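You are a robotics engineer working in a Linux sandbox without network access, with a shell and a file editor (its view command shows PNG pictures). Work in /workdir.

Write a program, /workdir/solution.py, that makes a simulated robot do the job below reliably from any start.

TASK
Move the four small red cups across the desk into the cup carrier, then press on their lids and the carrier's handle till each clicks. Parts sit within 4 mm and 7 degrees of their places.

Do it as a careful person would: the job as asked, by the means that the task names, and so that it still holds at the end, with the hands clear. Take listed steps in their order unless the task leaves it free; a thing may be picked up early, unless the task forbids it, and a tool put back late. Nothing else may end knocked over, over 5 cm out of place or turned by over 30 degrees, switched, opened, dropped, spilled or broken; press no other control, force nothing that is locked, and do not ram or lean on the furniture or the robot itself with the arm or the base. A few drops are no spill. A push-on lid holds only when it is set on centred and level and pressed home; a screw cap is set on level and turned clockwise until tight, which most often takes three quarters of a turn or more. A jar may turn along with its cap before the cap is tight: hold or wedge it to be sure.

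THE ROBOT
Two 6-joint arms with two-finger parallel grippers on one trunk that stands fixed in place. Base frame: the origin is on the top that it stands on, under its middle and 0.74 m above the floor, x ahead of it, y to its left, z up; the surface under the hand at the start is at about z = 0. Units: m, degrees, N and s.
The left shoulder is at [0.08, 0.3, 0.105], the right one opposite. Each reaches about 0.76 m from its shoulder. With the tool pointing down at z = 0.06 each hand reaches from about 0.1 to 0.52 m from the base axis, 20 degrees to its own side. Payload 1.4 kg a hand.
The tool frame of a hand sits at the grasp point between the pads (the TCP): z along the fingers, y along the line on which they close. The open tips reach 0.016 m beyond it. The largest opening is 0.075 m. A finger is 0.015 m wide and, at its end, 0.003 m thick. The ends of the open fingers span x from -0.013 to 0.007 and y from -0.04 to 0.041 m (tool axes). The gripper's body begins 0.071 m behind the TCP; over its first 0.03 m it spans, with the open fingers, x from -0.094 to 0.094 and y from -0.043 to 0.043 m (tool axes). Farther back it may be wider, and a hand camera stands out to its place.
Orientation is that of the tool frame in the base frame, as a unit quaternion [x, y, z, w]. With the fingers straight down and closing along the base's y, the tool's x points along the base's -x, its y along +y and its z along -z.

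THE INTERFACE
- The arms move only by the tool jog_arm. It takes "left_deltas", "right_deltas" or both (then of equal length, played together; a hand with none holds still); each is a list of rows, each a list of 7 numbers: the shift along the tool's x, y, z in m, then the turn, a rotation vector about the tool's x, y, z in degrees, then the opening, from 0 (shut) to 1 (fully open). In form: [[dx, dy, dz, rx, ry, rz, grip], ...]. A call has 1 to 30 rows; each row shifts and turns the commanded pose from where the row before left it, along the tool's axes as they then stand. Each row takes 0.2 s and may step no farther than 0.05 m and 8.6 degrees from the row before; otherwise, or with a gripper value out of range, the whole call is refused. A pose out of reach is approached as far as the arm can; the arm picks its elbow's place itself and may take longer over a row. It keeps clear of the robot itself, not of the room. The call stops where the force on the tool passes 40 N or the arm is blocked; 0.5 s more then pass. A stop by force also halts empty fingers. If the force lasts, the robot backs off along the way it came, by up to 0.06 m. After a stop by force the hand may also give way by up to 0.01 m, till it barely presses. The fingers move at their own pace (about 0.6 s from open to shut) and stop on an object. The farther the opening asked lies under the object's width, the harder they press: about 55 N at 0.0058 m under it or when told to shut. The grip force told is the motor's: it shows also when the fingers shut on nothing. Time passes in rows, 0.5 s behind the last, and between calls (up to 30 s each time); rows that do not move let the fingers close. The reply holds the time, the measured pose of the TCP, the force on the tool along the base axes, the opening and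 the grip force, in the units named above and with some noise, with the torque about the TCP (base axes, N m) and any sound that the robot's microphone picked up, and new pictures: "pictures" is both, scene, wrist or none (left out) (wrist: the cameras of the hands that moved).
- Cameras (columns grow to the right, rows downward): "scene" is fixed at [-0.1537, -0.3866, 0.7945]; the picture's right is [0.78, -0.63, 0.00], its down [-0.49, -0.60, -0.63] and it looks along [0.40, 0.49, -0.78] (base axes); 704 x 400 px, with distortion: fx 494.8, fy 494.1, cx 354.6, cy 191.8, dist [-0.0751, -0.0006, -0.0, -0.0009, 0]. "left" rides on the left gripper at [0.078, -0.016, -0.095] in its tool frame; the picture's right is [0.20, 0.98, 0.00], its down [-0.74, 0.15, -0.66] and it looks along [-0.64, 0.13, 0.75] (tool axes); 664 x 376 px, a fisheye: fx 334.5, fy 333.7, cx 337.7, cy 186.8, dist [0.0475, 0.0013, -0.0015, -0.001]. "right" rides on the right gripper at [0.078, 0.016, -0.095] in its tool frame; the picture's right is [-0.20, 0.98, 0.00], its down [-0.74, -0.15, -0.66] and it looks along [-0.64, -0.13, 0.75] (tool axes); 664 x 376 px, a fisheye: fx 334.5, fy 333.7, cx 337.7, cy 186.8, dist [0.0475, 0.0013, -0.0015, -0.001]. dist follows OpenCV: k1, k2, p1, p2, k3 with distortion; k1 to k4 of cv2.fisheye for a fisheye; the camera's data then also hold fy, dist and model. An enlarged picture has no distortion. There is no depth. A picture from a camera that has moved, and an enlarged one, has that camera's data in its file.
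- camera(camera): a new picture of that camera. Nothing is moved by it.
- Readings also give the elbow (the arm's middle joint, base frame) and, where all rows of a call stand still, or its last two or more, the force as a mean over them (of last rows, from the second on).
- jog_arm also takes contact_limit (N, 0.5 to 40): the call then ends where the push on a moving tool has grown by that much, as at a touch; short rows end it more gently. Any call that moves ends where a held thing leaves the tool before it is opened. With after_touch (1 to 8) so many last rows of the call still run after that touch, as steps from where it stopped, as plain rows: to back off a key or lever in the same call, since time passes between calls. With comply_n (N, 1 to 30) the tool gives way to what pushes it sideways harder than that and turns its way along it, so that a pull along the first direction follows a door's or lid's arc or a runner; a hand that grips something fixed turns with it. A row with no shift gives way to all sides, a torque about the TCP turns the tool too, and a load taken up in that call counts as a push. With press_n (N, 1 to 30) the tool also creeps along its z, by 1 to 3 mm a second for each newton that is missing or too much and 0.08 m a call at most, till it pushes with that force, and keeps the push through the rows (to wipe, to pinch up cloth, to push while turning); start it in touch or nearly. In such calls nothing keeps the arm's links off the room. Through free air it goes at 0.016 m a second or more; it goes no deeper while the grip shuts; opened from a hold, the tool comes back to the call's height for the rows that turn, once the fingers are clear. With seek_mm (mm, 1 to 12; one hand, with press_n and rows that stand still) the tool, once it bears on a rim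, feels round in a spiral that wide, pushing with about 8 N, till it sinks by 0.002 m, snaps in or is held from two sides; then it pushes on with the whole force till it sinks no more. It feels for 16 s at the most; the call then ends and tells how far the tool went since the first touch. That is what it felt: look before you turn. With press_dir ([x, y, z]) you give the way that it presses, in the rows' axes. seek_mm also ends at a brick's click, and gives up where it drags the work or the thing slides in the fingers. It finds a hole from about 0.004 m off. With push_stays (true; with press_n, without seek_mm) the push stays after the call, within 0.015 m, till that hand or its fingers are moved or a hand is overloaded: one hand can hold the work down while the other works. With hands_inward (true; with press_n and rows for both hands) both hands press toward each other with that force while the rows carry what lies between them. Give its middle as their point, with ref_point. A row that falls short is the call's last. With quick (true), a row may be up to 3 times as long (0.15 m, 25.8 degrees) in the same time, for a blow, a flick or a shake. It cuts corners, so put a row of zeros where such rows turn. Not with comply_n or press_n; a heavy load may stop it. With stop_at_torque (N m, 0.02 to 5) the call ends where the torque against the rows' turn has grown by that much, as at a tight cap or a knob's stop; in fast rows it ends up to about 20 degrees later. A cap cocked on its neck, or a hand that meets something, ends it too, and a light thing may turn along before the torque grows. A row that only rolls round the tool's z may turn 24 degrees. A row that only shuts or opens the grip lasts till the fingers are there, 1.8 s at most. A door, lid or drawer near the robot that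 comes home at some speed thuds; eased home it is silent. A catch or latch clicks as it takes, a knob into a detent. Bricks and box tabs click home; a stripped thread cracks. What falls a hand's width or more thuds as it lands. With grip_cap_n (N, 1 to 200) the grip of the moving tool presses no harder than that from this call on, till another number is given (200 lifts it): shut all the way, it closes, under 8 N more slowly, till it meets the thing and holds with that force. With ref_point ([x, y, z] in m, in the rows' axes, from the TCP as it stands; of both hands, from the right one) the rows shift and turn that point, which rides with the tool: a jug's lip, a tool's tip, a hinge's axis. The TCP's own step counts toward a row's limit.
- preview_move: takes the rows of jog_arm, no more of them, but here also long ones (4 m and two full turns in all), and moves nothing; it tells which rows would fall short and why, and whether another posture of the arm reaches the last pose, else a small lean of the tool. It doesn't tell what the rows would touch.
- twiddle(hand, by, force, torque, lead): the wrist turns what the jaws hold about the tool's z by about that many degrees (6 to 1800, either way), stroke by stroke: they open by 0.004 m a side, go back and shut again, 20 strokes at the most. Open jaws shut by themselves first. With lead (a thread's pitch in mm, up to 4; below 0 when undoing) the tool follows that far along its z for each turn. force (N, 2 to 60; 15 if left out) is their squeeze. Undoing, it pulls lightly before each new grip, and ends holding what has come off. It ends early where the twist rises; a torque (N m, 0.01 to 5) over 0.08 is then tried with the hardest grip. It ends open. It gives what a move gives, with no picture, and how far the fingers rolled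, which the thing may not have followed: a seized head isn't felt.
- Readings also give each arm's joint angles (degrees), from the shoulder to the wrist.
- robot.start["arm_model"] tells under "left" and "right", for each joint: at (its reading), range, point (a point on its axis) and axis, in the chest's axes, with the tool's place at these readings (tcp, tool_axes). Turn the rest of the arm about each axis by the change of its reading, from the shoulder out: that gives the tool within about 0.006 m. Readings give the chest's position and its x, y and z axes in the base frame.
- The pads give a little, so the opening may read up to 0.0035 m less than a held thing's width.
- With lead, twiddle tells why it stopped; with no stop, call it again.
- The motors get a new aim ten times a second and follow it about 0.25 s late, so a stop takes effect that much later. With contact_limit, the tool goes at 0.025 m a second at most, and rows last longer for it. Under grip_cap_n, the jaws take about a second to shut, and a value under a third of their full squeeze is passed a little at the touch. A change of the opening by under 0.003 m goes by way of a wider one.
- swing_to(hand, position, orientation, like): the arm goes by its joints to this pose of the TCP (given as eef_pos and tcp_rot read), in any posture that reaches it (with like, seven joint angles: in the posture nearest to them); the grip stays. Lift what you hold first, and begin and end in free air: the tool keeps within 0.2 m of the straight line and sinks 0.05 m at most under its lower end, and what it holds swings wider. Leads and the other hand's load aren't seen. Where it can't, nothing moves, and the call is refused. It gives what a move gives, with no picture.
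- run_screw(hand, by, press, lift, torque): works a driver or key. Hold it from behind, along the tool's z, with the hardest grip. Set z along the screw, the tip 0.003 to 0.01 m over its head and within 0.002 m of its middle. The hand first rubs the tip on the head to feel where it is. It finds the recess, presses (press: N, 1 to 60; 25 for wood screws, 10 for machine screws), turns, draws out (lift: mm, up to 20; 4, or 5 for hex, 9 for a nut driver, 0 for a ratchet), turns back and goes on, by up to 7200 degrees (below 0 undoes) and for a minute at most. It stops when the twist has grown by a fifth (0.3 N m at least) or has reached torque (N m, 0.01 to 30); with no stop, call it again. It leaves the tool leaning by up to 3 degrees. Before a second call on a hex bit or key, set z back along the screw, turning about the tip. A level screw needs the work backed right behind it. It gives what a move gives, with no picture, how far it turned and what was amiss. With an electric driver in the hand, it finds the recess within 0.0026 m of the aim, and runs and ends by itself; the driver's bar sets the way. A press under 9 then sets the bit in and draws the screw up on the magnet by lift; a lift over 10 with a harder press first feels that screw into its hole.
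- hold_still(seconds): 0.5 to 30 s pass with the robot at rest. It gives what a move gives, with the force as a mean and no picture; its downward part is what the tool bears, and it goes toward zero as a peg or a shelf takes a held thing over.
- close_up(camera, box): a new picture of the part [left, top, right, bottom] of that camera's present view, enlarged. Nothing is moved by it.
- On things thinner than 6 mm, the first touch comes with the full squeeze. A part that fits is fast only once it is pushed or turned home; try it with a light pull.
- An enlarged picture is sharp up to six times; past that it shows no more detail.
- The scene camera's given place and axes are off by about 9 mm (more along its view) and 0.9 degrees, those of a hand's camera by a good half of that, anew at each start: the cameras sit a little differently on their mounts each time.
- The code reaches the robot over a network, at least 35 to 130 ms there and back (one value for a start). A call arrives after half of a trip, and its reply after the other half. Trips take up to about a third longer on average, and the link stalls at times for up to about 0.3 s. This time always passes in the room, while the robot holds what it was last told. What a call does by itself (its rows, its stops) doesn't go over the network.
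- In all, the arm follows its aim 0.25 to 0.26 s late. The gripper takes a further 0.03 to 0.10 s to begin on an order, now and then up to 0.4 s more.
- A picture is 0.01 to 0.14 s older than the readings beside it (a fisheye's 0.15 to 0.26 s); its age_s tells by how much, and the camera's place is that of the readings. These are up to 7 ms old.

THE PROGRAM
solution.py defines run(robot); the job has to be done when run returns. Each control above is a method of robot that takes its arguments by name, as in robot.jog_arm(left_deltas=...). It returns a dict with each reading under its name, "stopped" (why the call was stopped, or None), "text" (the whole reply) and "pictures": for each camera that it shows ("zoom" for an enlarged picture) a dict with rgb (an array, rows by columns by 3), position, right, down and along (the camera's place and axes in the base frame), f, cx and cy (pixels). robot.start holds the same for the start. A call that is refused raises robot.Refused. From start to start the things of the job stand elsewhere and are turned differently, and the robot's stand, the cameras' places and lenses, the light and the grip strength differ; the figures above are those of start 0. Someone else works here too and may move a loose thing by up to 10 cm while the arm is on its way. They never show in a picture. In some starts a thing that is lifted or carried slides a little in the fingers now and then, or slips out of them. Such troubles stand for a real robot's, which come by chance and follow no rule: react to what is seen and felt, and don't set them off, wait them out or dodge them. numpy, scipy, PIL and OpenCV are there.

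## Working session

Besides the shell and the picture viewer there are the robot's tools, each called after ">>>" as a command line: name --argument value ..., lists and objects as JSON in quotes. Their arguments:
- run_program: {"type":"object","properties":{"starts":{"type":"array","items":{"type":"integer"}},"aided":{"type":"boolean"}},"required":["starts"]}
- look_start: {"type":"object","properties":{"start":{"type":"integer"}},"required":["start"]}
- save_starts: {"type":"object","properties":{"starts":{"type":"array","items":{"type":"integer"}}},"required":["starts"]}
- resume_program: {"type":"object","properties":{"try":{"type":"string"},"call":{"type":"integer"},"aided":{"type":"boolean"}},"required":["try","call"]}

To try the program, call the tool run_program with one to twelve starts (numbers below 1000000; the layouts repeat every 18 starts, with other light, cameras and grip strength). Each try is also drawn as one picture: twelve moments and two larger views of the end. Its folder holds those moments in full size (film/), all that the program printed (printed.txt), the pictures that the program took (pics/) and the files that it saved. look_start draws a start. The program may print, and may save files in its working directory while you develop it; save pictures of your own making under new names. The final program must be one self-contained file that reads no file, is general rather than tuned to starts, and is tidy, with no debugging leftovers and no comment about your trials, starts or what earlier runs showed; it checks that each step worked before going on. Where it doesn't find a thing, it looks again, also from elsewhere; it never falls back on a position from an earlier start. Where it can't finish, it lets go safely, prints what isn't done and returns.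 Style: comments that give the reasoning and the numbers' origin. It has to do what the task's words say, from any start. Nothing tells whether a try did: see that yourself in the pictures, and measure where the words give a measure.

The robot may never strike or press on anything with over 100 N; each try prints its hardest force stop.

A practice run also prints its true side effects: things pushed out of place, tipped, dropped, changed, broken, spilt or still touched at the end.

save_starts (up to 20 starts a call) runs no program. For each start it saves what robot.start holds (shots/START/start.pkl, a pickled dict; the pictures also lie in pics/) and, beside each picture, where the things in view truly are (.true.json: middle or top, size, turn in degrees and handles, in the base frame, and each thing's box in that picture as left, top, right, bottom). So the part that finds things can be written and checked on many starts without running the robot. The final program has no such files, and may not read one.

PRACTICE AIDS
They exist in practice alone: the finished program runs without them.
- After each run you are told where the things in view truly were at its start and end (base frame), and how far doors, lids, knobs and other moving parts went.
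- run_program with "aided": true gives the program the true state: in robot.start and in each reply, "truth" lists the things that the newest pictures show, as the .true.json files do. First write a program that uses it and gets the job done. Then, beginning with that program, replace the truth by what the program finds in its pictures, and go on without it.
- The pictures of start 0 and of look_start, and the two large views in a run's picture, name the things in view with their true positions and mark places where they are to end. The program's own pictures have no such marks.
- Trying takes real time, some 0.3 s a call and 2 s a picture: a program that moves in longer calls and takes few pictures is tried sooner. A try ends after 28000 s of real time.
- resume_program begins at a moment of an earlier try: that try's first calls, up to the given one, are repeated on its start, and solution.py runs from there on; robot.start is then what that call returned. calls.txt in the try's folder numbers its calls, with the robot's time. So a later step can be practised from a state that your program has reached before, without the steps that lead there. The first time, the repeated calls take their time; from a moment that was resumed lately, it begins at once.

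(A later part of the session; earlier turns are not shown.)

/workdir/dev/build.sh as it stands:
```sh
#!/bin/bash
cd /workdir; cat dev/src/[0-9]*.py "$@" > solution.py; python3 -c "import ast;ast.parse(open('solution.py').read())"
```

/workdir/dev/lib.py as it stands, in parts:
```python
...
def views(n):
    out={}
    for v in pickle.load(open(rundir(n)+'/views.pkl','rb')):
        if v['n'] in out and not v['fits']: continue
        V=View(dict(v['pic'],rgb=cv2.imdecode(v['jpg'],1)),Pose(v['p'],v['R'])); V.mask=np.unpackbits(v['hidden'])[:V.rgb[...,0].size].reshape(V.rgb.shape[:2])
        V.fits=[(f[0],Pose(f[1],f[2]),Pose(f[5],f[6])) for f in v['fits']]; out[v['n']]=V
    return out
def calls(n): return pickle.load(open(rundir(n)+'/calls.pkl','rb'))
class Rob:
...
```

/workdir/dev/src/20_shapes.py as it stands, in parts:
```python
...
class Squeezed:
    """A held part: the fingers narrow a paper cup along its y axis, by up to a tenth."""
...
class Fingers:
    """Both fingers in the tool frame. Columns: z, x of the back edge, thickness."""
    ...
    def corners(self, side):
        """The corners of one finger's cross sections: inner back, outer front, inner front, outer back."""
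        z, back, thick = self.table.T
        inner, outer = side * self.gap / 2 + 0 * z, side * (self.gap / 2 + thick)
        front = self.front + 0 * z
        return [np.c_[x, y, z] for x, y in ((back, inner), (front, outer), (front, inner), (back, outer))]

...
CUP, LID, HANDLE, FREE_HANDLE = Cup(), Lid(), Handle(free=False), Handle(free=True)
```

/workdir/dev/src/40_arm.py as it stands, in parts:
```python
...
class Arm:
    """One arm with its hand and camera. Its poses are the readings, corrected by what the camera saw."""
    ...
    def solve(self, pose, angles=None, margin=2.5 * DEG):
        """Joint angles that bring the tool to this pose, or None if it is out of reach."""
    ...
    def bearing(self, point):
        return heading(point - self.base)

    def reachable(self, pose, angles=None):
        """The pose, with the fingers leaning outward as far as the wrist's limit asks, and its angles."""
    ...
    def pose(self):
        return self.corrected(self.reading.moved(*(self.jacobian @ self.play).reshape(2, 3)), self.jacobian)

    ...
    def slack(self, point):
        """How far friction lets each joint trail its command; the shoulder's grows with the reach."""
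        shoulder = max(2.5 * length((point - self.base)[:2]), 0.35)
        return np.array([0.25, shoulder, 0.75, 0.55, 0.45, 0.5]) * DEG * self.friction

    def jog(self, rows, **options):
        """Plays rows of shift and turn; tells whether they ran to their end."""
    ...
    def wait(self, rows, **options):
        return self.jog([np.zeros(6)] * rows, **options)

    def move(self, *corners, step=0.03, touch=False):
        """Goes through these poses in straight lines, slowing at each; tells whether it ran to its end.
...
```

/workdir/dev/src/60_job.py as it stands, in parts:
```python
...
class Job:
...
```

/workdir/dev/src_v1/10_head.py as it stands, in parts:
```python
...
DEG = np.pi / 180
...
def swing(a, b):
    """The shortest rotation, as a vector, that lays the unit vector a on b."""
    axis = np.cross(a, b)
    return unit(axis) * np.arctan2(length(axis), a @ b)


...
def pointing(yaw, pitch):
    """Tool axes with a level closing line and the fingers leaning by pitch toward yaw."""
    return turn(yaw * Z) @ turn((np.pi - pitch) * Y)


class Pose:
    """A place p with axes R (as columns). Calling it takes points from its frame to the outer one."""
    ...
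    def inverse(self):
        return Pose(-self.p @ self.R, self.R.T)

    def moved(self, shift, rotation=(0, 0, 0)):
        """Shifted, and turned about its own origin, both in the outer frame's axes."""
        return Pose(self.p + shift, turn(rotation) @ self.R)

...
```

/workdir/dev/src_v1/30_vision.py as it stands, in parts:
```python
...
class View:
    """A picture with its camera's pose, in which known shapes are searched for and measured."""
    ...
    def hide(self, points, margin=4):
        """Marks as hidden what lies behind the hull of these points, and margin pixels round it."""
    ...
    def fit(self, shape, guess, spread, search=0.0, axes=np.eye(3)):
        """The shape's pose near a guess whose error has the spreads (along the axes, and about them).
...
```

View /workdir/dev/a.png

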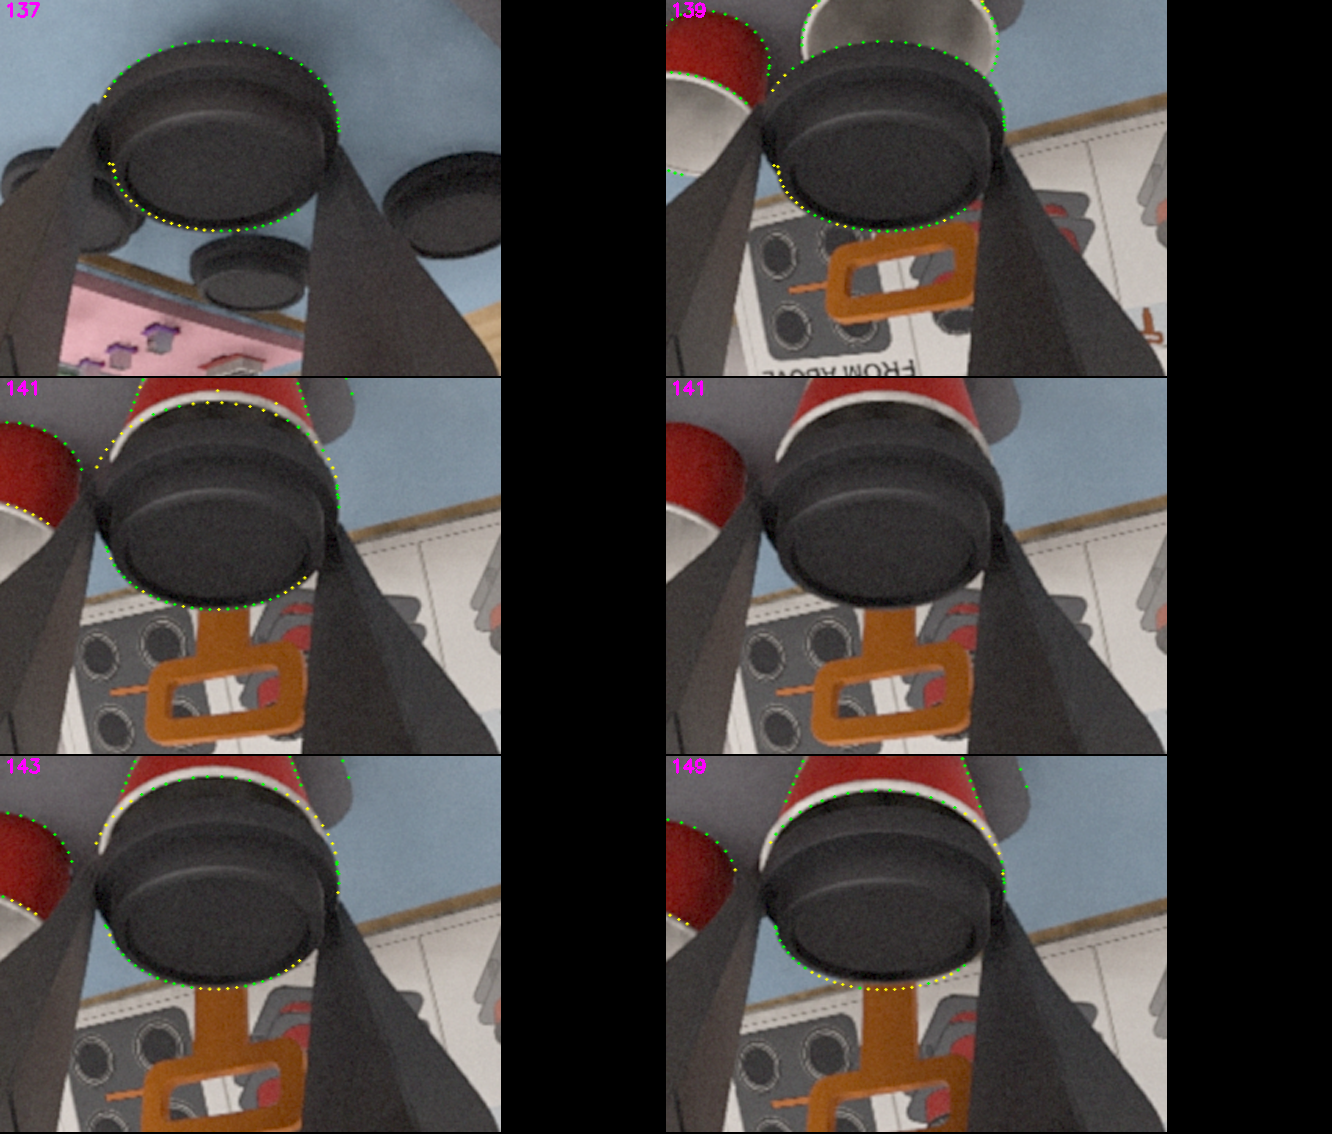

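```bash
cd /workdir; grep -n "" runs/017_start10/log.txt | sed -n '215,440p' | grep -v "find<note" | cut -d: -f2- | sed 's/ sd \[.*//; s/ gap [0-9.]* [0-9]*N//' | cut -c1-170
```

```text
   v143 calibrate<wake fingers [1.8,-2.9,-1.2] d [1.8,-2.9,-1.2] tilt [0.2,-0.0] yaw -0.1 sup 0.96/0.69 seen 1.00
   v143 find<find_carrier carrier [289.5,46.5,11.3] d [-0.5,-1.5,1.3] tilt [-0.0,-2.3] yaw 89.6 sup 0.79/0.40 seen 0.60
#144 219.5 r move<go n16 [377.2,-194.1,80.4] F [0.1,0.4,2.7]  err [0.5,-0.0,-0.1] rot [0.1,0.0,-0.3] 
#146 223.9 r move<go n15 [420.3,-202.8,65.4] F [-0.2,0.9,2.5]  err [-1.7,0.3,-0.4] rot [-0.2,0.2,0.5] 
   v147 follow<take lid [418.7,-200.8,12.1] d [-2.5,2.0,0.8] tilt [-1.0,0.4] yaw -0.0 sup 0.98/0.81 seen 1.00
#148 225.7 r move<settle n5 [418.9,-199.0,46.3] F [0.7,-1.3,3.2]  err [0.0,0.2,0.7] rot [0.2,-0.2,-0.0] 
   v149 follow<take lid [418.5,-200.1,12.1] d [-0.2,0.7,0.0] tilt [-1.0,0.6] yaw -0.0 sup 0.98/0.82 seen 1.00
#150 227.3 r move<settle n4 [419.7,-198.4,32.0] F [0.3,-1.2,2.3]  err [1.0,0.2,0.3] rot [-0.0,0.1,-0.1] 
   v151 follow<take lid [418.3,-200.0,12.3] d [-0.2,0.1,0.2] tilt [-1.0,0.4] yaw -0.0 sup 1.00/0.80 seen 1.00
#152 228.9 r move<take n4 [418.9,-198.4,27.9] F [1.5,-0.2,6.2]  err [0.4,0.2,3.0] rot [0.1,0.3,-0.1] 
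#153 230.6 r fingers<take n3 [420.4,-197.7,27.9] F [4.8,0.5,7.8] grip_cap_n=30 
#154 231.6 r take<fill n2 [420.4,-197.7,27.9] F [3.3,-0.3,7.8] 
#155 233.2 r move<take n5 [422.0,-197.6,53.1] F [0.6,-0.6,-2.7]  err [1.7,0.5,-3.1] rot [-0.0,0.1,-0.0] 
   v156 inspect<take held1.000 [420.9,-199.3,37.6] d [-0.1,-0.7,0.5] tilt [-0.9,0.3] yaw 59.9 sup 1.00/0.79 seen 0.78
#157 237.8 r move<go n19 [236.9,2.6,140.4] F [-3.2,-6.8,-4.6]  err [-1.1,-0.6,3.3] rot [0.4,-0.0,0.1] 
   v158 inspect<align held1.000 [236.0,1.3,125.3] d [-0.1,-0.1,0.0] tilt [0.1,0.2] yaw 59.7 sup 0.97/0.70 seen 0.78
   v158 track<align carrier [276.0,49.6,17.5] d [-5.0,5.0,5.2] tilt [0.1,0.0] yaw 89.3 sup 0.81/0.49 seen 0.55
#159 239.7 r move<settle n5 [233.2,6.7,122.6] F [1.4,-0.7,3.4]  err [0.5,-1.4,0.6] rot [-0.0,0.4,0.1] 
   v160 inspect<align held1.000 [230.5,5.2,107.1] d [-1.8,-0.4,-0.4] tilt [2.4,-1.2] yaw 59.8 sup 0.40/0.18 seen 0.78
   v160 track<align carrier [274.7,50.4,16.9] d [-1.3,0.8,-0.6] tilt [0.2,0.2] yaw 89.5 sup 0.79/0.45 seen 0.56
#161 241.2 r move<settle n3 [233.5,11.3,116.1] F [-3.7,-7.6,-3.7]  err [-0.2,1.1,0.1] rot [0.5,-0.4,-0.2] 
#162 242.4 r nudge<settle n3 [233.8,10.8,115.4] F [-1.3,-3.3,-0.6]  e 2.2 2.2 went [0.0,0.5,-0.5,0.6,-0.0,-0.9]
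   v163 inspect<align held1.000 [232.5,8.7,99.7] d [1.3,0.6,-0.3] tilt [1.1,-1.3] yaw 60.3 sup 0.54/0.28 seen 0.77
   v163 track<align carrier [275.0,50.2,16.9] d [0.2,-0.2,-0.0] tilt [0.2,0.2] yaw 89.5 sup 0.81/0.46 seen 0.54
#164 243.9 r nudge<settle n3 [233.7,10.9,114.1] F [-2.9,-6.6,-3.3]  e 2.8 3.2 went [-0.0,0.5,-0.3,0.2,0.0,-0.3]
#165 245.1 r nudge<settle n3 [233.0,9.5,116.2] F [-3.0,-6.1,-4.2]  e 2.8 3.4 went [-0.0,0.1,-0.6,0.9,0.0,0.1]
   v166 inspect<align held1.000 [232.2,8.4,99.8] d [0.9,1.0,-0.6] tilt [0.4,-1.1] yaw 60.7 sup 0.69/0.40 seen 0.78
   v166 track<align carrier [274.9,50.5,16.7] d [-0.1,0.2,-0.2] tilt [0.2,0.1] yaw 89.5 sup 0.79/0.45 seen 0.54
#167 246.7 r nudge<settle n3 [232.3,8.6,116.4] F [-2.0,-6.0,-3.9]  e 2.1 2.3 went [-0.1,0.0,-0.1,0.3,-0.0,-0.1]
   v168 inspect<align held1.000 [231.4,7.4,100.2] d [0.3,-0.0,0.3] tilt [-1.3,-0.0] yaw 60.7 sup 0.70/0.37 seen 0.79
   v168 track<align carrier [274.6,50.7,16.5] d [-0.2,0.2,-0.2] tilt [0.3,0.1] yaw 89.6 sup 0.78/0.47 seen 0.54
#169 248.6 r move<press n5 [234.7,7.7,110.1] F [1.8,5.8,4.4]  err [1.8,0.1,4.0] rot [0.4,-0.3,0.2] 
#170 250.0 r move<press n4 [231.7,9.5,106.7] F [2.1,1.4,10.7]  err [0.5,0.9,10.6] rot [0.8,0.0,-0.1] 
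#171 251.4 r move<press n4 [233.1,9.6,103.7] F [1.8,2.3,15.7]  heard: snap err [1.4,1.3,17.6] rot [1.6,-0.6,-0.0] 
#172 252.4 r move<press n2 [233.4,9.4,104.4] F [-0.1,-0.6,5.3]  err [0.2,-0.1,0.7] rot [0.1,-0.1,-0.0] 
   v173 inspect<put_lid held1.000 [232.7,9.4,87.8] d [-0.2,0.1,-0.5] tilt [1.4,0.6] yaw 60.7 sup 0.71/0.44 seen 0.80
   v173 track<put_lid carrier [274.8,50.4,16.1] d [0.2,-0.2,-0.4] tilt [0.3,0.3] yaw 89.4 sup 0.74/0.41 seen 0.54
#174 254.1 r fingers<release n3 [233.3,8.7,103.0] F [0.8,-0.2,2.8] 
#175 255.7 r move<release n5 [233.8,8.8,133.9] F [-3.3,-7.8,-4.1]  err [0.5,0.2,-3.1] rot [0.0,-0.1,-0.0] 
#176 256.9 r fingers<release n3 [233.9,8.3,134.6] F [-3.1,-7.2,-4.9] 
   v177 track<release carrier [275.2,50.3,16.6] d [0.4,-0.1,0.4] tilt [-0.2,-0.2] yaw 88.8 sup 0.63/0.33 seen 0.88
   v177 release<put_lid lid [231.7,9.2,89.2] d [0.8,0.8,-0.8] tilt [0.3,-0.2] yaw 88.8 sup 0.90/0.59 seen 1.00
#178 263.6 r move<go n27 [261.9,-392.8,175.4] F [-3.1,3.3,-4.5]  err [1.1,-1.0,0.7] rot [-0.0,0.7,0.0] 
#179 270.3 l move<go n30 [200.7,-52.3,99.4] F [-0.1,-0.2,1.2] 
#180 271.3 l move<go n2 [201.7,-56.5,88.5] F [-0.2,0.5,2.6]  err [-7.9,-0.2,4.1] rot [-0.4,-0.1,-1.3] 
#182 274.8 l move<go n10 [232.4,-103.5,75.8] F [2.1,-8.5,2.5]  err [1.9,1.3,1.7] rot [-0.0,-0.1,0.1] 
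   v183 follow<take lid [227.3,-109.4,16.1] d [-3.3,-1.9,0.8] tilt [-1.1,0.1] yaw -0.0 sup 0.99/0.84 seen 1.00
#184 276.6 l move<settle n5 [225.6,-107.4,50.3] F [0.8,0.5,3.0]  err [0.6,0.0,-3.2] rot [0.3,-0.0,0.3] 
#185 277.8 l nudge<settle n3 [226.3,-107.8,54.3] F [3.7,-6.6,0.0]  e 0.3 2.2 went [-0.1,-0.5,-0.0,-0.0,-0.0,0.0]
   v186 follow<take lid [226.0,-108.9,16.4] d [-1.3,0.5,0.3] tilt [-1.0,-0.1] yaw 0.0 sup 0.98/0.81 seen 1.00
#187 279.4 l move<settle n4 [226.0,-106.9,41.2] F [0.9,0.7,3.4]  err [1.4,-0.4,1.3] rot [0.0,-0.1,-0.3] 
#188 280.6 l nudge<settle n3 [224.5,-104.9,36.8] F [0.2,0.6,2.1]  e 1.5 1.7 went [0.1,-0.1,1.2,-0.8,-0.0,0.1]
#189 281.8 l nudge<settle n3 [223.5,-108.6,39.4] F [-2.7,8.2,-1.2]  e 2.0 3.1 went [0.3,0.1,-0.7,0.1,0.1,-0.2]
#190 283.4 l nudge<settle n3 [226.3,-106.3,39.0] F [-2.9,7.2,-1.6]  e 1.9 2.0 went [-0.4,0.1,-0.1,0.3,-0.0,-0.1]
   v191 follow<take lid [225.5,-108.9,15.8] d [-0.4,0.1,-0.6] tilt [-0.9,-0.0] yaw 0.0 sup 0.99/0.82 seen 1.00
#192 285.1 l move<take n4 [225.4,-105.9,34.6] F [-0.7,1.1,2.6]  err [-0.5,-0.1,2.3] rot [-0.0,0.0,-0.3] 
#193 286.9 l fingers<take n3 [225.8,-106.7,34.3] F [-2.0,2.6,3.0] grip_cap_n=30 
#194 287.9 l take<fill n2 [225.8,-106.7,34.3] F [-2.2,1.4,3.2] 
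#195 289.5 l move<take n5 [226.0,-104.6,61.3] F [-0.4,-0.4,-3.7]  err [0.3,2.1,-1.6] rot [-0.1,-0.0,0.1] 
   v196 inspect<take held1.000 [224.9,-106.9,43.3] d [-0.7,1.1,1.1] tilt [-0.7,-1.0] yaw -67.1 sup 0.84/0.67 seen 0.74
#197 293.8 l move<go n17 [320.7,91.2,147.3] F [5.0,-5.1,2.1]  err [2.3,-2.9,3.1] rot [-0.1,-0.9,0.1] 
   v198 inspect<align held1.000 [321.3,89.5,129.6] d [-0.2,0.0,0.1] tilt [0.4,-0.8] yaw -38.9 sup 0.89/0.71 seen 0.75
   v198 track<align carrier [280.4,43.4,11.3] d [5.2,-6.9,-5.3] tilt [-0.0,-0.2] yaw 91.4 sup 0.79/0.56 seen 0.55
#199 296.0 l move<settle n6 [320.5,91.1,119.9] F [-1.5,-2.2,2.8]  err [-1.3,2.2,1.3] rot [-0.0,0.1,-0.1] 
#200 297.2 l nudge<settle n3 [321.8,89.8,117.4] F [-0.3,0.2,3.1]  e 2.1 2.2 went [0.0,0.4,0.1,-0.5,0.0,0.0]
   v201 inspect<align held1.000 [322.0,88.1,100.1] d [-0.1,0.0,0.0] tilt [-0.2,-0.3] yaw -39.0 sup 0.79/0.54 seen 0.75
   v201 track<align carrier [279.6,43.2,10.9] d [-0.8,-0.1,-0.4] tilt [0.1,-0.1] yaw 91.5 sup 0.77/0.52 seen 0.58
#202 299.3 l move<press n6 [320.7,86.4,101.3] F [0.1,0.6,4.2]  heard: snap err [0.6,-0.9,-0.9] rot [-0.1,0.1,0.3] 
#203 300.4 l move<press n2 [320.7,86.4,101.2] F [-0.2,1.3,3.7]  err [0.0,0.0,-0.1] rot [0.0,0.0,0.0] 
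   v204 inspect<put_lid held1.000 [322.0,86.4,84.4] d [0.1,0.1,0.1] tilt [0.1,0.2] yaw -38.7 sup 0.94/0.70 seen 0.75
   v204 track<put_lid carrier [279.4,42.8,10.9] d [-0.2,-0.5,0.0] tilt [0.0,-0.1] yaw 91.5 sup 0.76/0.54 seen 0.52
#205 301.9 l fingers<release n3 [320.9,86.5,100.2] F [0.8,0.9,2.9] 
#206 303.5 l move<release n5 [320.8,87.6,132.5] F [0.2,0.4,-3.4]  err [-0.7,0.2,-4.7] rot [0.0,0.2,-0.1] 
#207 304.7 l fingers<release n3 [320.5,87.8,132.6] F [0.9,-0.6,-3.5] 
   v208 track<release carrier [279.2,42.3,11.5] d [-0.2,-0.5,0.6] tilt [0.1,0.1] yaw 91.0 sup 0.68/0.42 seen 0.71
   v208 release<put_lid lid [322.1,85.7,84.5] d [0.5,-0.3,-0.5] tilt [-0.2,-0.3] yaw 91.0 sup 0.93/0.69 seen 1.00
#209 308.9 l move<go n14 [312.6,-60.3,83.9] F [1.0,-0.5,1.8]  err [-1.2,-1.4,-0.5] rot [0.2,0.4,0.1] 
#211 313.6 l move<go n16 [343.3,-102.0,69.9] F [1.6,-1.6,2.8]  err [2.0,1.8,-1.9] rot [0.3,0.3,0.2] 
   v212 follow<take lid [342.9,-104.1,13.5] d [-1.7,0.3,0.1] tilt [-0.6,-0.7] yaw 0.0 sup 0.98/0.81 seen 1.00
#213 315.4 l move<settle n5 [339.3,-103.2,55.1] F [8.8,-11.5,1.5]  err [-0.3,0.4,3.7] rot [-0.5,0.0,-0.0] 
#214 316.6 l nudge<settle n3 [339.6,-104.3,53.4] F [8.1,-10.8,2.4]  e 0.2 2.5 went [0.0,0.1,0.2,-0.5,0.0,0.0]
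#215 317.8 l nudge<settle n3 [338.9,-103.2,49.1] F [7.5,-11.2,2.1]  e 0.4 1.8 went [-0.0,-0.0,1.0,-0.6,0.0,0.0]
   v216 follow<take lid [342.7,-104.7,15.8] d [-0.2,-0.6,2.3] tilt [-0.7,-0.8] yaw 0.0 sup 0.99/0.82 seen 1.00
#217 319.2 l move<settle n3 [339.9,-104.2,34.6] F [1.1,-1.1,2.1]  err [0.5,-0.1,-4.7] rot [0.7,0.3,0.0] 
#218 320.4 l nudge<settle n3 [341.5,-104.4,40.1] F [5.1,-6.1,-0.1]  e 0.5 3.2 went [-0.1,-0.8,0.3,-0.3,0.1,0.0]
#219 321.6 l nudge<settle n3 [337.8,-103.5,42.5] F [8.2,-10.7,2.0]  e 1.6 1.6 went [0.3,-1.0,1.2,-0.3,0.1,0.1]
#220 322.8 l nudge<settle n3 [340.4,-104.7,41.7] F [5.8,-9.6,2.0]  e 1.8 2.5 went [-0.0,0.1,0.1,-0.7,0.5,0.1]
#221 324.1 l nudge<settle n3 [340.2,-104.4,38.2] F [7.5,-10.2,0.1]  e 1.1 2.2 went [-0.0,0.0,0.8,-0.7,-0.1,-0.1]
#222 325.2 l nudge<settle n3 [340.1,-104.0,38.1] F [7.9,-9.6,0.7]  e 0.8 1.4 went [-0.0,-0.1,0.2,-0.1,-0.0,-0.0]
   v223 follow<take lid [342.4,-105.0,15.8] d [-0.3,-0.3,0.0] tilt [-0.7,-0.8] yaw 0.0 sup 0.99/0.84 seen 1.00
#224 326.7 l move<take n3 [342.5,-101.0,33.3] F [-6.5,8.4,0.5]  err [1.7,2.1,1.0] rot [0.2,-0.4,0.1] 
#225 328.3 l fingers<take n3 [342.3,-101.7,33.3] F [-6.9,9.2,-0.2] grip_cap_n=30 
#226 329.3 l take<fill n2 [342.3,-101.7,33.3] F [-7.1,9.5,-0.5] 
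#227 330.9 l move<take n5 [341.8,-99.7,56.2] F [-5.8,8.9,-3.3]  err [-0.8,1.8,-5.1] rot [0.3,0.2,0.0] 
   v228 inspect<take held1.000 [341.9,-101.0,38.5] d [0.6,2.8,-0.2] tilt [-2.2,0.7] yaw -25.1 sup 1.00/0.77 seen 0.76
#229 335.7 l move<go n19 [237.0,85.4,144.0] F [1.8,-4.7,2.6]  err [2.5,0.3,4.8] rot [-0.3,-0.5,0.1] 
   v230 inspect<align held1.000 [237.9,84.2,126.4] d [-0.3,0.2,0.2] tilt [-0.3,0.0] yaw -50.2 sup 0.89/0.71 seen 0.75
   v230 track<align carrier [281.5,44.7,12.7] d [2.2,2.4,1.3] tilt [-0.1,-0.0] yaw 91.6 sup 0.71/0.42 seen 0.53
#231 337.6 l move<settle n5 [235.4,86.6,118.9] F [2.6,-4.0,2.6]  err [-0.7,-0.6,-1.1] rot [0.0,0.2,-0.0] 
   v232 inspect<align held1.000 [236.2,85.2,100.2] d [0.3,-0.6,-1.1] tilt [-0.3,1.0] yaw -50.2 sup 0.64/0.30 seen 0.74
   v232 track<align carrier [281.2,43.8,13.0] d [-0.3,-1.0,0.3] tilt [-0.6,-0.2] yaw 91.5 sup 0.69/0.39 seen 0.61
#233 339.2 l nudge<settle n3 [235.4,87.7,116.8] F [2.6,-5.3,2.4]  e 2.6 4.0 went [-0.3,-0.3,0.8,-0.7,-0.0,-0.0]
#234 340.4 l nudge<settle n3 [235.9,88.5,115.5] F [2.0,-5.8,1.9]  e 1.0 1.8 went [-0.2,-0.1,0.4,-0.3,-0.1,-0.4]
#235 341.6 l nudge<settle n3 [236.2,89.4,115.4] F [2.3,-5.4,2.5]  e 1.1 1.4 went [-0.1,-0.4,0.4,-0.3,-0.1,-0.4]
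#236 342.8 l nudge<settle n3 [235.4,87.7,115.8] F [2.9,-3.3,2.0]  e 2.7 2.8 went [0.4,-0.0,-0.0,-0.2,0.1,0.1]
#237 344.0 l nudge<settle n3 [234.7,86.6,114.7] F [3.7,-4.7,2.2]  e 1.8 1.9 went [0.3,-0.0,0.3,-0.4,-0.0,-0.1]
   v238 inspect<align held1.000 [235.9,85.4,95.9] d [-0.5,-0.3,-0.3] tilt [-2.6,-0.8] yaw -50.9 sup 0.75/0.37 seen 0.77
   v238 track<align carrier [280.3,44.4,13.5] d [-0.9,0.7,0.4] tilt [-0.3,0.0] yaw 91.4 sup 0.71/0.38 seen 0.58
#239 345.6 l nudge<settle n3 [234.4,88.4,114.0] F [3.1,-3.8,2.2]  e 2.6 3.3 went [-0.2,-0.2,0.4,-0.1,-0.1,-1.3]
#240 346.9 l nudge<settle n3 [232.8,90.6,112.3] F [-2.7,4.8,-3.2]  e 1.0 2.5 went [0.0,0.5,-0.2,0.9,-0.0,-0.3]
#241 348.1 l nudge<settle n3 [235.0,87.5,115.5] F [-2.8,5.2,-3.5]  e 6.0 6.6 went [0.1,0.6,-1.3,0.5,0.1,0.1]
#242 349.3 l nudge<settle n3 [235.5,86.2,116.9] F [-1.5,5.2,-3.2]  e 0.4 1.4 went [0.0,0.8,-1.2,0.9,-0.1,-0.0]
#243 350.5 l nudge<settle n3 [235.1,86.7,116.5] F [-1.6,4.4,-2.2]  e 2.2 2.5 went [0.0,0.0,0.1,0.1,0.0,-0.1]
   v244 inspect<align held1.000 [235.8,86.4,97.7] d [-0.7,0.4,-0.1] tilt [-2.9,-1.1] yaw -52.5 sup 0.68/0.35 seen 0.77
   v244 track<align carrier [280.5,44.5,13.5] d [0.2,0.0,0.0] tilt [-0.1,0.1] yaw 91.4 sup 0.73/0.38 seen 0.57
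#245 352.4 l move<press n5 [236.3,86.0,106.2] F [-1.1,4.0,-2.3]  err [0.1,0.3,-0.0] rot [-0.4,0.3,0.1] 
#246 353.6 l move<press n3 [236.7,84.5,103.3] F [0.7,-0.6,8.8]  heard: snap err [0.5,-1.1,7.2] rot [-0.8,0.1,0.2] 
#247 354.6 l move<press n2 [237.0,84.6,103.6] F [1.2,-0.8,4.7]  err [-0.0,-0.0,-0.0] rot [-0.0,0.0,0.1] 
   v248 inspect<put_lid held1.000 [238.0,83.8,84.7] d [1.6,-0.7,-0.0] tilt [1.3,2.0] yaw -52.2 sup 0.82/0.49 seen 0.75
   v248 track<put_lid carrier [279.9,45.3,13.4] d [-0.6,0.8,-0.1] tilt [0.1,-0.0] yaw 91.2 sup 0.78/0.41 seen 0.56
#249 356.2 l fingers<release n3 [237.6,83.1,103.9] F [1.5,-0.2,3.7] 
#250 357.9 l move<release n5 [237.8,84.3,137.8] F [1.3,1.0,-3.6]  err [-0.0,0.9,-1.3] rot [0.1,0.0,-0.1] 
#251 359.1 l fingers<release n3 [237.6,84.5,137.9] F [0.6,1.5,-3.4] 
   v252 track<release carrier [280.6,44.3,14.0] d [0.7,-0.9,0.6] tilt [-0.1,-0.2] yaw 90.9 sup 0.63/0.34 seen 0.92
   v252 release<put_lid lid [237.3,85.9,85.4] d [0.7,-0.9,-1.9] tilt [-1.1,-0.4] yaw 90.9 sup 0.75/0.54 seen 1.00
#253 364.3 l move<go n18 [208.1,-159.1,89.1] F [-1.2,4.0,1.4]  err [1.1,-2.8,4.5] rot [-3.6,-1.8,0.0] 
#255 366.5 l move<go n6 [214.8,-192.9,72.4] F [0.8,-3.5,3.2]  err [-1.7,5.9,-3.9] rot [1.0,0.4,-0.1] 
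   v256 follow<take lid [217.2,-202.7,18.6] d [-1.8,-0.7,0.8] tilt [-1.2,0.4] yaw -0.0 sup 0.96/0.76 seen 1.00
#257 368.1 l move<settle n4 [217.0,-200.7,56.3] F [3.8,-12.7,2.7]  err [0.8,-1.6,-0.1] rot [-0.2,-0.0,0.1] 
   v258 follow<take lid [216.6,-203.3,19.3] d [-0.7,-0.6,0.8] tilt [-1.8,0.3] yaw -0.0 sup 0.86/0.69 seen 1.00
#259 369.7 l move<settle n4 [215.2,-199.5,39.8] F [5.0,-14.0,2.0]  err [0.2,0.1,-3.6] rot [0.1,0.1,0.0] 
#260 370.9 l nudge<settle n3 [215.6,-199.6,40.1] F [2.2,-6.6,-2.3]  e 0.3 2.4 went [-0.1,-0.0,-0.0,-0.0,-0.1,-0.0]
#261 372.1 l nudge<settle n3 [215.4,-199.0,48.0] F [1.7,-6.4,0.3]  e 0.2 2.2 went [0.0,-1.3,0.8,-0.3,0.1,0.0]
#262 373.3 l nudge<settle n3 [216.3,-201.1,47.8] F [3.2,-11.3,1.2]  e 0.5 3.2 went [-0.0,-0.0,0.2,-0.8,0.0,0.1]
#263 374.6 l nudge<settle n3 [215.6,-199.0,41.8] F [3.4,-10.8,1.8]  e 1.8 3.6 went [0.0,0.2,0.9,-0.4,0.1,0.0]
   v264 follow<take lid [216.1,-203.4,19.2] d [-0.4,-0.1,-0.2] tilt [0.0,0.8] yaw -0.0 sup 0.78/0.48 seen 1.00
#265 375.9 l move<take n3 [216.8,-199.7,37.5] F [-3.3,14.4,-1.9]  err [0.1,-0.1,1.5] rot [-0.5,0.1,0.0] 
#266 377.7 l fingers<take n3 [216.5,-198.1,37.3] F [-3.9,13.9,0.5] grip_cap_n=30 
#267 378.7 l take<fill n2 [216.5,-198.1,37.3] F [-3.4,13.4,-0.4] 
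#268 380.4 l move<take n5 [215.5,-195.5,65.1] F [-3.9,14.1,-3.5]  err [-0.8,2.7,-0.2] rot [0.4,0.1,0.0] 
   v269 inspect<take held1.000 [214.9,-199.2,47.7] d [0.1,0.0,0.5] tilt [-1.3,1.2] yaw -72.3 sup 0.93/0.72 seen 0.74
#270 384.4 l move<go n16 [326.2,2.4,141.2] F [5.3,-7.2,3.5]  err [3.4,-2.4,-0.6] rot [-0.3,0.3,0.1] 
   v271 inspect<align held1.000 [326.8,-0.8,123.3] d [0.0,-0.0,-0.1] tilt [-0.4,0.5] yaw -48.0 sup 0.89/0.78 seen 0.74
   v271 track<align carrier [277.5,41.4,12.7] d [-3.1,-2.9,-1.3] tilt [-0.4,0.2] yaw 91.1 sup 0.74/0.53 seen 0.24
#272 386.5 l move<settle n5 [318.3,2.0,118.2] F [6.2,-6.4,2.5]  err [-0.7,0.9,-2.4] rot [-0.0,0.1,0.0] 
   v273 inspect<align held1.000 [319.8,0.7,99.9] d [-1.1,0.5,-0.2] tilt [-2.7,-1.6] yaw -48.0 sup 0.74/0.42 seen 0.78
   v273 track<align carrier [277.8,40.6,12.7] d [0.3,-0.8,0.0] tilt [-0.4,0.1] yaw 91.1 sup 0.69/0.48 seen 0.29
#274 388.1 l move<settle n3 [318.2,2.2,114.0] F [-5.1,6.0,-4.1]  err [-2.6,3.1,-0.8] rot [0.0,0.1,0.1] 
#275 389.3 l nudge<settle n3 [320.7,-0.8,114.5] F [-5.1,7.9,-3.8]  e 6.7 6.7 went [0.0,0.8,-1.3,0.3,0.1,0.0]
   v276 inspect<align held1.000 [321.0,-1.3,96.5] d [-0.5,0.3,0.0] tilt [-1.7,-1.5] yaw -48.0 sup 0.72/0.36 seen 0.76
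   v276 track<align carrier [277.2,41.4,12.5] d [-0.6,0.8,-0.2] tilt [-0.2,0.1] yaw 91.0 sup 0.68/0.47 seen 0.28
#277 391.4 l move<press n5 [323.0,0.7,106.0] F [-6.9,6.4,-2.6]  err [0.7,1.0,1.7] rot [0.2,-0.3,-0.2] 
#278 392.6 l move<press n3 [323.2,-1.5,104.4] F [0.3,-1.6,8.0]  heard: snap err [1.6,-0.5,9.9] rot [-0.2,-0.5,0.1] 
#279 393.6 l move<press n2 [323.4,-1.3,104.8] F [-5.3,6.1,0.6]  err [-0.1,-0.2,0.6] rot [-0.0,0.1,-0.0] 
   v280 inspect<put_lid held1.000 [324.4,-2.4,87.2] d [1.7,-0.8,-0.0] tilt [2.6,2.7] yaw -48.0 sup 0.98/0.84 seen 0.74
   v280 track<put_lid carrier [277.7,42.0,12.4] d [0.5,0.6,-0.1] tilt [-0.1,0.0] yaw 91.1 sup 0.69/0.50 seen 0.29
#281 395.4 l fingers<release n3 [323.9,-0.8,102.5] F [-5.5,4.9,-0.5] 
#282 397.0 l move<release n5 [325.0,-0.5,138.0] F [-6.3,7.1,-5.7]  err [1.0,0.3,-1.0] rot [0.1,0.1,-0.0] 
#283 398.2 l fingers<release n3 [324.7,-0.0,138.0] F [-5.8,6.5,-4.2] 
   v284 track<release carrier [277.6,42.2,12.5] d [-0.1,0.2,0.0] tilt [-0.1,0.0] yaw 91.1 sup 0.59/0.44 seen 0.37
   v284 release<put_lid lid [321.5,0.1,85.9] d [-0.0,0.0,-0.0] tilt [-0.2,-0.3] yaw 91.1 sup 0.98/0.78 seen 1.00
#285 401.0 l move<go n9 [388.9,81.7,189.8] F [-8.7,4.9,-5.7]  err [1.3,3.3,3.2] rot [-1.0,-2.8,-0.1] 
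#287 407.2 l move<go n18 [419.0,48.3,166.5] F [-7.4,3.1,-3.9]  err [-1.0,-0.5,-5.3] rot [-2.0,-3.2,-0.1] 
   v288 follow<take handle [413.5,41.8,11.5] d [-6.7,-2.3,0.0] tilt [-0.7,0.6] yaw 91.4 sup 0.99/0.74 seen 0.87
#289 408.9 l move<settle n4 [414.7,49.4,155.5] F [-2.1,1.0,2.2]  err [0.0,2.0,4.7] rot [-0.3,-0.6,-0.1] 
#290 410.1 l nudge<settle n3 [413.3,48.5,149.9] F [-1.0,0.1,1.3]  e 1.0 3.3 went [0.0,0.7,0.1,0.2,-0.4,0.1]
   v291 follow<take handle [413.8,42.4,11.6] d [0.3,0.6,0.1] tilt [-0.2,0.5] yaw 91.4 sup 0.97/0.76 seen 1.00
#292 413.0 l move<settle n10 [417.4,41.5,92.9] F [0.7,0.6,2.6]  err [3.4,-4.4,0.9] rot [-1.1,-0.1,0.3] 
#293 414.2 l nudge<settle n3 [414.4,45.5,90.6] F [1.3,0.4,1.7]  e 5.5 5.6 went [-0.0,0.2,0.1,1.0,0.4,-0.0]
   v294 follow<take handle [413.9,41.4,12.5] d [0.0,-1.0,0.9] tilt [-0.2,0.5] yaw 91.3 sup 0.65/0.45 seen 1.00
#295 416.4 l fingers<take n3 [414.4,47.2,89.9] F [-3.4,3.6,-0.4] grip_cap_n=200 
#296 417.4 l take<fill n2 [414.4,47.2,89.9] F [-4.8,3.4,0.3] 
#297 419.0 l move<take n5 [413.0,48.6,113.4] F [-9.8,7.2,-4.8]  err [-1.6,1.2,-4.5] rot [0.6,0.9,-0.1] 
   v298 inspect<take held1.000 [409.8,43.4,35.9] d [-0.4,-2.7,0.9] tilt [0.4,1.3] yaw 92.1 sup 0.94/0.64 seen 0.45
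#299 422.6 l move<go n13 [279.9,46.4,199.9] F [5.0,-5.2,4.5]  err [2.8,-0.8,-2.2] rot [0.3,-0.1,-0.3] 
   v300 inspect<align held1.000 [279.2,41.5,122.5] d [-0.3,-0.1,0.0] tilt [0.2,0.3] yaw 91.0 sup 0.98/0.66 seen 0.45
   v300 track<align carrier [276.4,45.2,12.4] d [-1.2,3.0,-0.1] tilt [0.2,0.5] yaw 91.1 sup 0.61/0.37 seen 0.52
#301 425.3 l move<settle n8 [281.0,50.7,157.3] F [4.4,-6.8,3.9]  err [2.5,0.2,0.2] rot [0.1,-0.1,0.6] 
#302 426.5 l nudge<settle n3 [279.1,50.1,156.9] F [4.9,-5.2,2.8]  e 2.8 2.8 went [0.0,-0.2,0.4,-0.2,-0.6,0.1]
   v303 inspect<align held1.000 [277.0,44.1,79.6] d [-0.3,-0.2,0.1] tilt [-0.3,0.8] yaw 91.6 sup 0.94/0.69 seen 0.46
   v303 track<align carrier [276.4,44.5,12.3] d [0.0,-0.7,-0.1] tilt [0.1,0.5] yaw 91.1 sup 0.63/0.39 seen 0.63
#304 428.7 l move<settle n5 [277.1,50.0,134.8] F [3.8,-4.1,2.8]  err [0.2,1.3,-0.2] rot [-0.3,0.2,-0.3] 
   v305 inspect<align held1.000 [275.9,44.7,57.5] d [-0.1,0.1,-0.0] tilt [-0.2,0.7] yaw 90.8 sup 0.92/0.74 seen 0.46
   v305 track<align carrier [276.5,43.8,12.4] d [0.0,-0.8,0.1] tilt [-0.0,0.5] yaw 91.1 sup 0.62/0.37 seen 0.66
#306 430.3 l move<settle n3 [277.5,48.2,129.1] F [1.6,-0.3,2.9]  err [0.5,-0.1,-0.7] rot [-0.4,-0.0,-0.2] 
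#307 431.5 l nudge<settle n3 [276.6,47.7,129.2] F [-1.1,2.1,0.4]  e 1.7 1.8 went [0.3,0.0,-0.1,-0.1,0.5,1.5]
#308 432.7 l nudge<settle n3 [276.7,47.9,129.2] F [0.0,0.6,0.8]  e 1.3 1.5 went [-0.0,-0.0,0.0,0.0,-0.0,-0.0]
#309 433.9 l nudge<settle n3 [277.3,48.6,129.1] F [0.0,2.2,0.4]  e 1.3 1.5 went [0.1,0.0,0.0,0.0,0.5,0.1]
#310 435.1 l nudge<settle n3 [276.6,48.3,128.6] F [1.7,-0.5,1.9]  e 2.3 2.5 went [0.1,0.0,0.1,-0.0,-0.1,0.1]
#311 436.3 l nudge<settle n3 [276.5,48.2,128.5] F [1.5,-0.5,2.7]  e 1.5 1.8 went [0.0,0.0,0.0,-0.0,0.0,0.0]
   v312 inspect<align held1.000 [275.5,44.9,51.1] d [-0.2,1.2,-0.4] tilt [1.0,0.5] yaw 92.1 sup 0.79/0.47 seen 0.47
   v312 track<align carrier [275.8,43.4,12.5] d [-0.7,-0.4,0.1] tilt [-0.1,0.5] yaw 91.0 sup 0.61/0.37 seen 0.66
#313 438.0 l nudge<settle n3 [276.4,48.3,128.3] F [0.5,0.8,1.7]  e 3.2 3.5 went [-0.2,0.1,-0.0,0.0,-0.0,-0.2]
#314 439.2 l nudge<settle n3 [276.2,47.3,129.0] F [-3.6,5.6,-3.8]  e 3.3 3.8 went [0.0,-0.1,-0.0,-0.1,-0.2,0.1]
#315 440.4 l nudge<settle n3 [276.9,46.7,129.9] F [-3.7,5.2,-2.4]  e 1.3 2.0 went [-0.0,-0.0,-0.2,-0.0,0.0,-0.0]
#316 441.6 l nudge<settle n3 [276.3,47.0,133.1] F [-3.7,5.3,-4.4]  e 1.2 1.6 went [-0.0,0.2,-1.0,1.1,-0.2,-0.1]
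#317 442.8 l nudge<settle n3 [276.4,46.8,129.2] F [-3.2,4.7,-3.1]  e 1.4 2.4 went [0.1,0.7,0.1,0.0,0.0,-0.5]
   v318 inspect<align held1.000 [274.8,42.0,52.2] d [0.1,-0.9,0.5] tilt [0.5,0.9] yaw 91.4 sup 0.85/0.62 seen 0.47
   v318 track<align carrier [275.9,42.7,12.6] d [0.1,-0.7,0.1] tilt [-0.0,0.4] yaw 90.8 sup 0.61/0.36 seen 0.66
#319 444.6 l nudge<settle n3 [277.5,47.4,129.3] F [-4.1,3.7,-2.8]  e 3.1 3.2 went [-0.3,0.0,-0.0,0.0,0.1,-0.6]
   v320 inspect<align held1.000 [275.3,42.1,52.2] d [0.0,-0.0,0.0] tilt [0.4,0.8] yaw 90.9 sup 0.88/0.66 seen 0.47
   v320 track<align carrier [275.7,43.0,12.5] d [-0.2,0.2,-0.1] tilt [-0.1,0.5] yaw 90.9 sup 0.63/0.36 seen 0.66
#321 446.4 l nudge<settle n3 [278.2,47.8,129.1] F [-1.7,0.8,-1.3]  e 2.3 2.4 went [-0.2,0.1,0.0,-0.0,0.0,-0.4]
   v322 inspect<align held1.000 [275.8,42.3,52.2] d [-0.0,0.0,0.1] tilt [0.4,0.7] yaw 90.8 sup 0.88/0.65 seen 0.46
```

```bash
cd /workdir/dev; ls -la --time-style=full-iso ../runs/017_start1*/ | grep -E "log.txt|film.png|calls.txt|views" | awk '{print $7,$9}'; cat > t15.py <<'E'
from lib import *
import sys
run=sys.argv[1]; V=views(run); st,C=calls(run)
for n in map(int,sys.argv[2:]):
    v=V[n]; name,p,g=v.fits[0]
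    v0=View(dict(rgb=v.rgb,f=v.focal[0],fy=v.focal[1],cx=v.centre[0],cy=v.centre[1],model=v.lens,dist=v.dist),v.pose)
    side=C[n-1][1]['camera']
    rep=[c[2] for c in C[:n] if c[0]=='jog_arm'][-1]
    A=Arm(Rob(run),side); tool=v.pose@A.given_mount.inverse()
    gap=rep[side+'_finger_gap']
    for sd in (-1,1):
        cs=np.array(Fingers(gap).corners(sd))
        for s in range(cs.shape[1]-1): v.hide(tool(cs[:,s:s+2].reshape(-1,3)),8)
    for w in (1,0.985,0.97):
      for sp in ((0.002,)*3+(0.02,0.04,0.02),(0.004,)*3+(0.1,0.1,0.1)):
        f=v.fit(Squeezed(LID,w),g,sp,0.005,tool.R); f2=v.fit(Squeezed(LID,w),f,sp,0,tool.R)
        print(n,w,sp[0],'tool',tool.inverse()(f.p)*1e3,'tilt',swing(Z,f.R[:,2])[:2]/DEG,'sup %.2f %.2f'%(f.support,f.merit),'| again',tool.inverse()(f2.p)*1e3,swing(Z,f2.R[:,2])[:2]/DEG,'sup %.2f %.2f'%(f2.support,f2.merit))
E
python3 t15.py 17:13 137 139; python3 t15.py 17:10 196 198
```

```text
00:00:00.000000000 calls.txt
00:00:00.000000000 film.png
12:07:47.148429286 log.txt
12:07:47.144095153 views.pkl
00:00:00.000000000 calls.txt
00:00:00.000000000 film.png
12:00:30.166546769 log.txt
12:00:30.164114777 views.pkl
137 1 0.002 tool [ 3.5 -0.5 19.5] tilt [-0.3  1.1] sup 0.77 0.40 | again [ 3.7 -0.7 18.9] [-1.   2.1] sup 0.84 0.50
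137 1 0.004 tool [ 4.2 -1.1 17.9] tilt [-1.1  3.5] sup 0.85 0.68 | again [ 4.3 -1.2 17.8] [-1.1  3.7] sup 0.85 0.69
137 0.985 0.002 tool [ 3.4  0.  19.9] tilt [-0.   0.6] sup 0.67 0.41 | again [ 3.3  0.1 20. ] [-0.3  0.8] sup 0.66 0.45
137 0.985 0.004 tool [ 5.1 -1.3 16.7] tilt [-0.2  3.7] sup 0.84 0.69 | again [ 5.2 -1.4 16.6] [-0.2  3.8] sup 0.84 0.71
137 0.97 0.002 tool [ 4.   0.  19.1] tilt [0.5 0.7] sup 0.66 0.41 | again [ 4.1 -0.  18.9] [0.5 1. ] sup 0.66 0.45
137 0.97 0.004 tool [ 4.1 -0.  18.9] tilt [0.3 1.2] sup 0.64 0.46 | again [ 5.8 -1.4 15.8] [0.6 3.6] sup 0.81 0.57
139 1 0.002 tool [ 3.5 -0.4 19.6] tilt [-0.3  0.4] sup 0.77 0.46 | again [ 3.8 -0.7 19.1] [-0.7  0.9] sup 0.78 0.47
139 1 0.004 tool [ 4.5 -1.3 17.9] tilt [-1.5  2.4] sup 0.79 0.53 | again [ 4.6 -1.4 17.8] [-1.5  2.5] sup 0.79 0.54
139 0.985 0.002 tool [ 3.8 -0.3 19.2] tilt [0.4 0.4] sup 0.75 0.46 | again [ 4.1 -0.5 18.7] [0.3 0.8] sup 0.77 0.48
139 0.985 0.004 tool [ 5.4 -1.5 16.6] tilt [-0.4  2.8] sup 0.84 0.55 | again [ 5.5 -1.5 16.5] [-0.4  3. ] sup 0.84 0.57
139 0.97 0.002 tool [ 3.9  0.  19.1] tilt [0.6 0.2] sup 0.72 0.46 | again [ 4.2 -0.1 18.7] [0.9 0.4] sup 0.71 0.48
139 0.97 0.004 tool [ 6.3 -1.6 15.5] tilt [0.4 3.4] sup 0.82 0.57 | again [ 6.4 -1.7 15.3] [0.3 3.5] sup 0.84 0.59
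196 1 0.002 tool [ 2.2  2.7 22.7] tilt [-0.7 -1. ] sup 0.82 0.67 | again [ 2.2  2.7 22.6] [-0.5 -1.2] sup 0.84 0.70
196 1 0.004 tool [ 2.2  2.7 22.7] tilt [-0.5 -1.3] sup 0.82 0.70 | again [ 2.2  2.7 22.7] [-0.5 -1.3] sup 0.82 0.69
196 0.985 0.002 tool [ 3.   2.4 21.5] tilt [ 0.1 -0.7] sup 0.79 0.64 | again [ 3.2  2.4 21.2] [ 0.5 -0.8] sup 0.84 0.69
196 0.985 0.004 tool [ 3.2  2.4 21.3] tilt [ 0.5 -0.9] sup 0.79 0.69 | again [ 3.2  2.4 21.2] [ 0.6 -0.9] sup 0.81 0.70
196 0.97 0.002 tool [ 3.8  2.1 20.4] tilt [ 0.8 -0.3] sup 0.82 0.57 | again [ 4.2  2.1 19.9] [ 1.5 -0.4] sup 0.84 0.68
196 0.97 0.004 tool [ 4.2  2.2 20. ] tilt [ 1.5 -0.6] sup 0.82 0.68 | again [ 4.3  2.1 19.8] [ 1.6 -0.5] sup 0.84 0.68
198 1 0.002 tool [ 2.3  2.6 22.6] tilt [ 0.4 -0.8] sup 0.89 0.71 | again [ 2.3  2.6 22.6] [ 0.5 -0.8] sup 0.89 0.71
198 1 0.004 tool [ 2.4  2.6 22.5] tilt [ 0.5 -0.8] sup 0.89 0.71 | again [ 2.4  2.6 22.5] [ 0.5 -0.8] sup 0.89 0.70
198 0.985 0.002 tool [ 3.2  2.4 21.4] tilt [ 1.  -0.2] sup 0.85 0.71 | again [ 3.3  2.4 21.3] [ 1.2 -0.1] sup 0.87 0.70
198 0.985 0.004 tool [ 3.3  2.3 21.2] tilt [ 1.2 -0.1] sup 0.87 0.73 | again [ 3.3  2.3 21.2] [ 1.2 -0. ] sup 0.87 0.72
198 0.97 0.002 tool [ 3.9  2.2 20.4] tilt [1.5 0.3] sup 0.85 0.65 | again [ 4.2  2.1 20. ] [1.9 0.6] sup 0.85 0.69
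198 0.97 0.004 tool [ 4.2  2.2 20.1] tilt [1.9 0.5] sup 0.84 0.67 | again [ 4.3  2.1 20. ] [2.  0.6] sup 0.84 0.68
```

```bash
cd /workdir/dev; cat > x3.py <<'E'


def run(robot):
    job = Job(robot); arm = job.left
    arm.move(arm.pose.moved(0.06 * Z - 0.02 * X))
    p = np.array([0.28, 0.06, 0.2]); arm.move(arm.reachable(Pose(p, pointing(arm.bearing(p), 15 * DEG)))[0])
    arm.wait(8)
    out = []
    def step(dq, still, tag):
        row = (arm.jacobian @ dq).reshape(2, 3) @ arm.reading.R
        arm.jog([np.r_[row[0], row[1] / DEG]] + [np.zeros(6)] * still)
        out.append((tag, dq.copy(), arm.reading.p.copy(), arm.angles.copy(), arm.jacobian.copy(), arm.force.copy()))
    for j in range(5):
        n = (12, 22, 18, 14, 14)[j]
        for way, count in ((1, n), (-1, n + 4)):
            for i in range(count):
                step(np.eye(6)[j] * way * 0.12 * DEG, 1, j)
            for i in range(2): step(np.zeros(6), 3, j)
        step(np.eye(6)[j] * 0.6 * DEG, 3, j)
    # decaying shake about random targets
    rng = np.random.default_rng(0); slack = arm.slack(arm.reading.p) * np.array([1, 1, -1, 1, 1, 1]) + 0.08 * DEG * np.array([1, 1, -1, 1, 1, 1])
    for t in range(14):
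        dq = np.linalg.solve(arm.jacobian, np.r_[rng.uniform(-0.002, 0.002, 2), 0, 0, 0, 0])
        amp = np.r_[np.linspace(1.6, 0.5, 12) * (-1.0) ** np.arange(12), 0]; rows = []; last = -dq
        for a in amp:
            row = (arm.jacobian @ (a * slack - last)).reshape(2, 3) @ arm.reading.R; last = a * slack
            rows += [np.r_[row[0], row[1] / DEG], np.zeros(6)]
        arm.jog(rows)
        out.append((9, dq.copy(), arm.reading.p.copy(), arm.angles.copy(), arm.jacobian.copy(), arm.force.copy()))
    import pickle; pickle.dump(out, open('exp.pkl', 'wb'))
E
./build.sh dev/x3.py dev/debug.py
```

```text
(no output)
```

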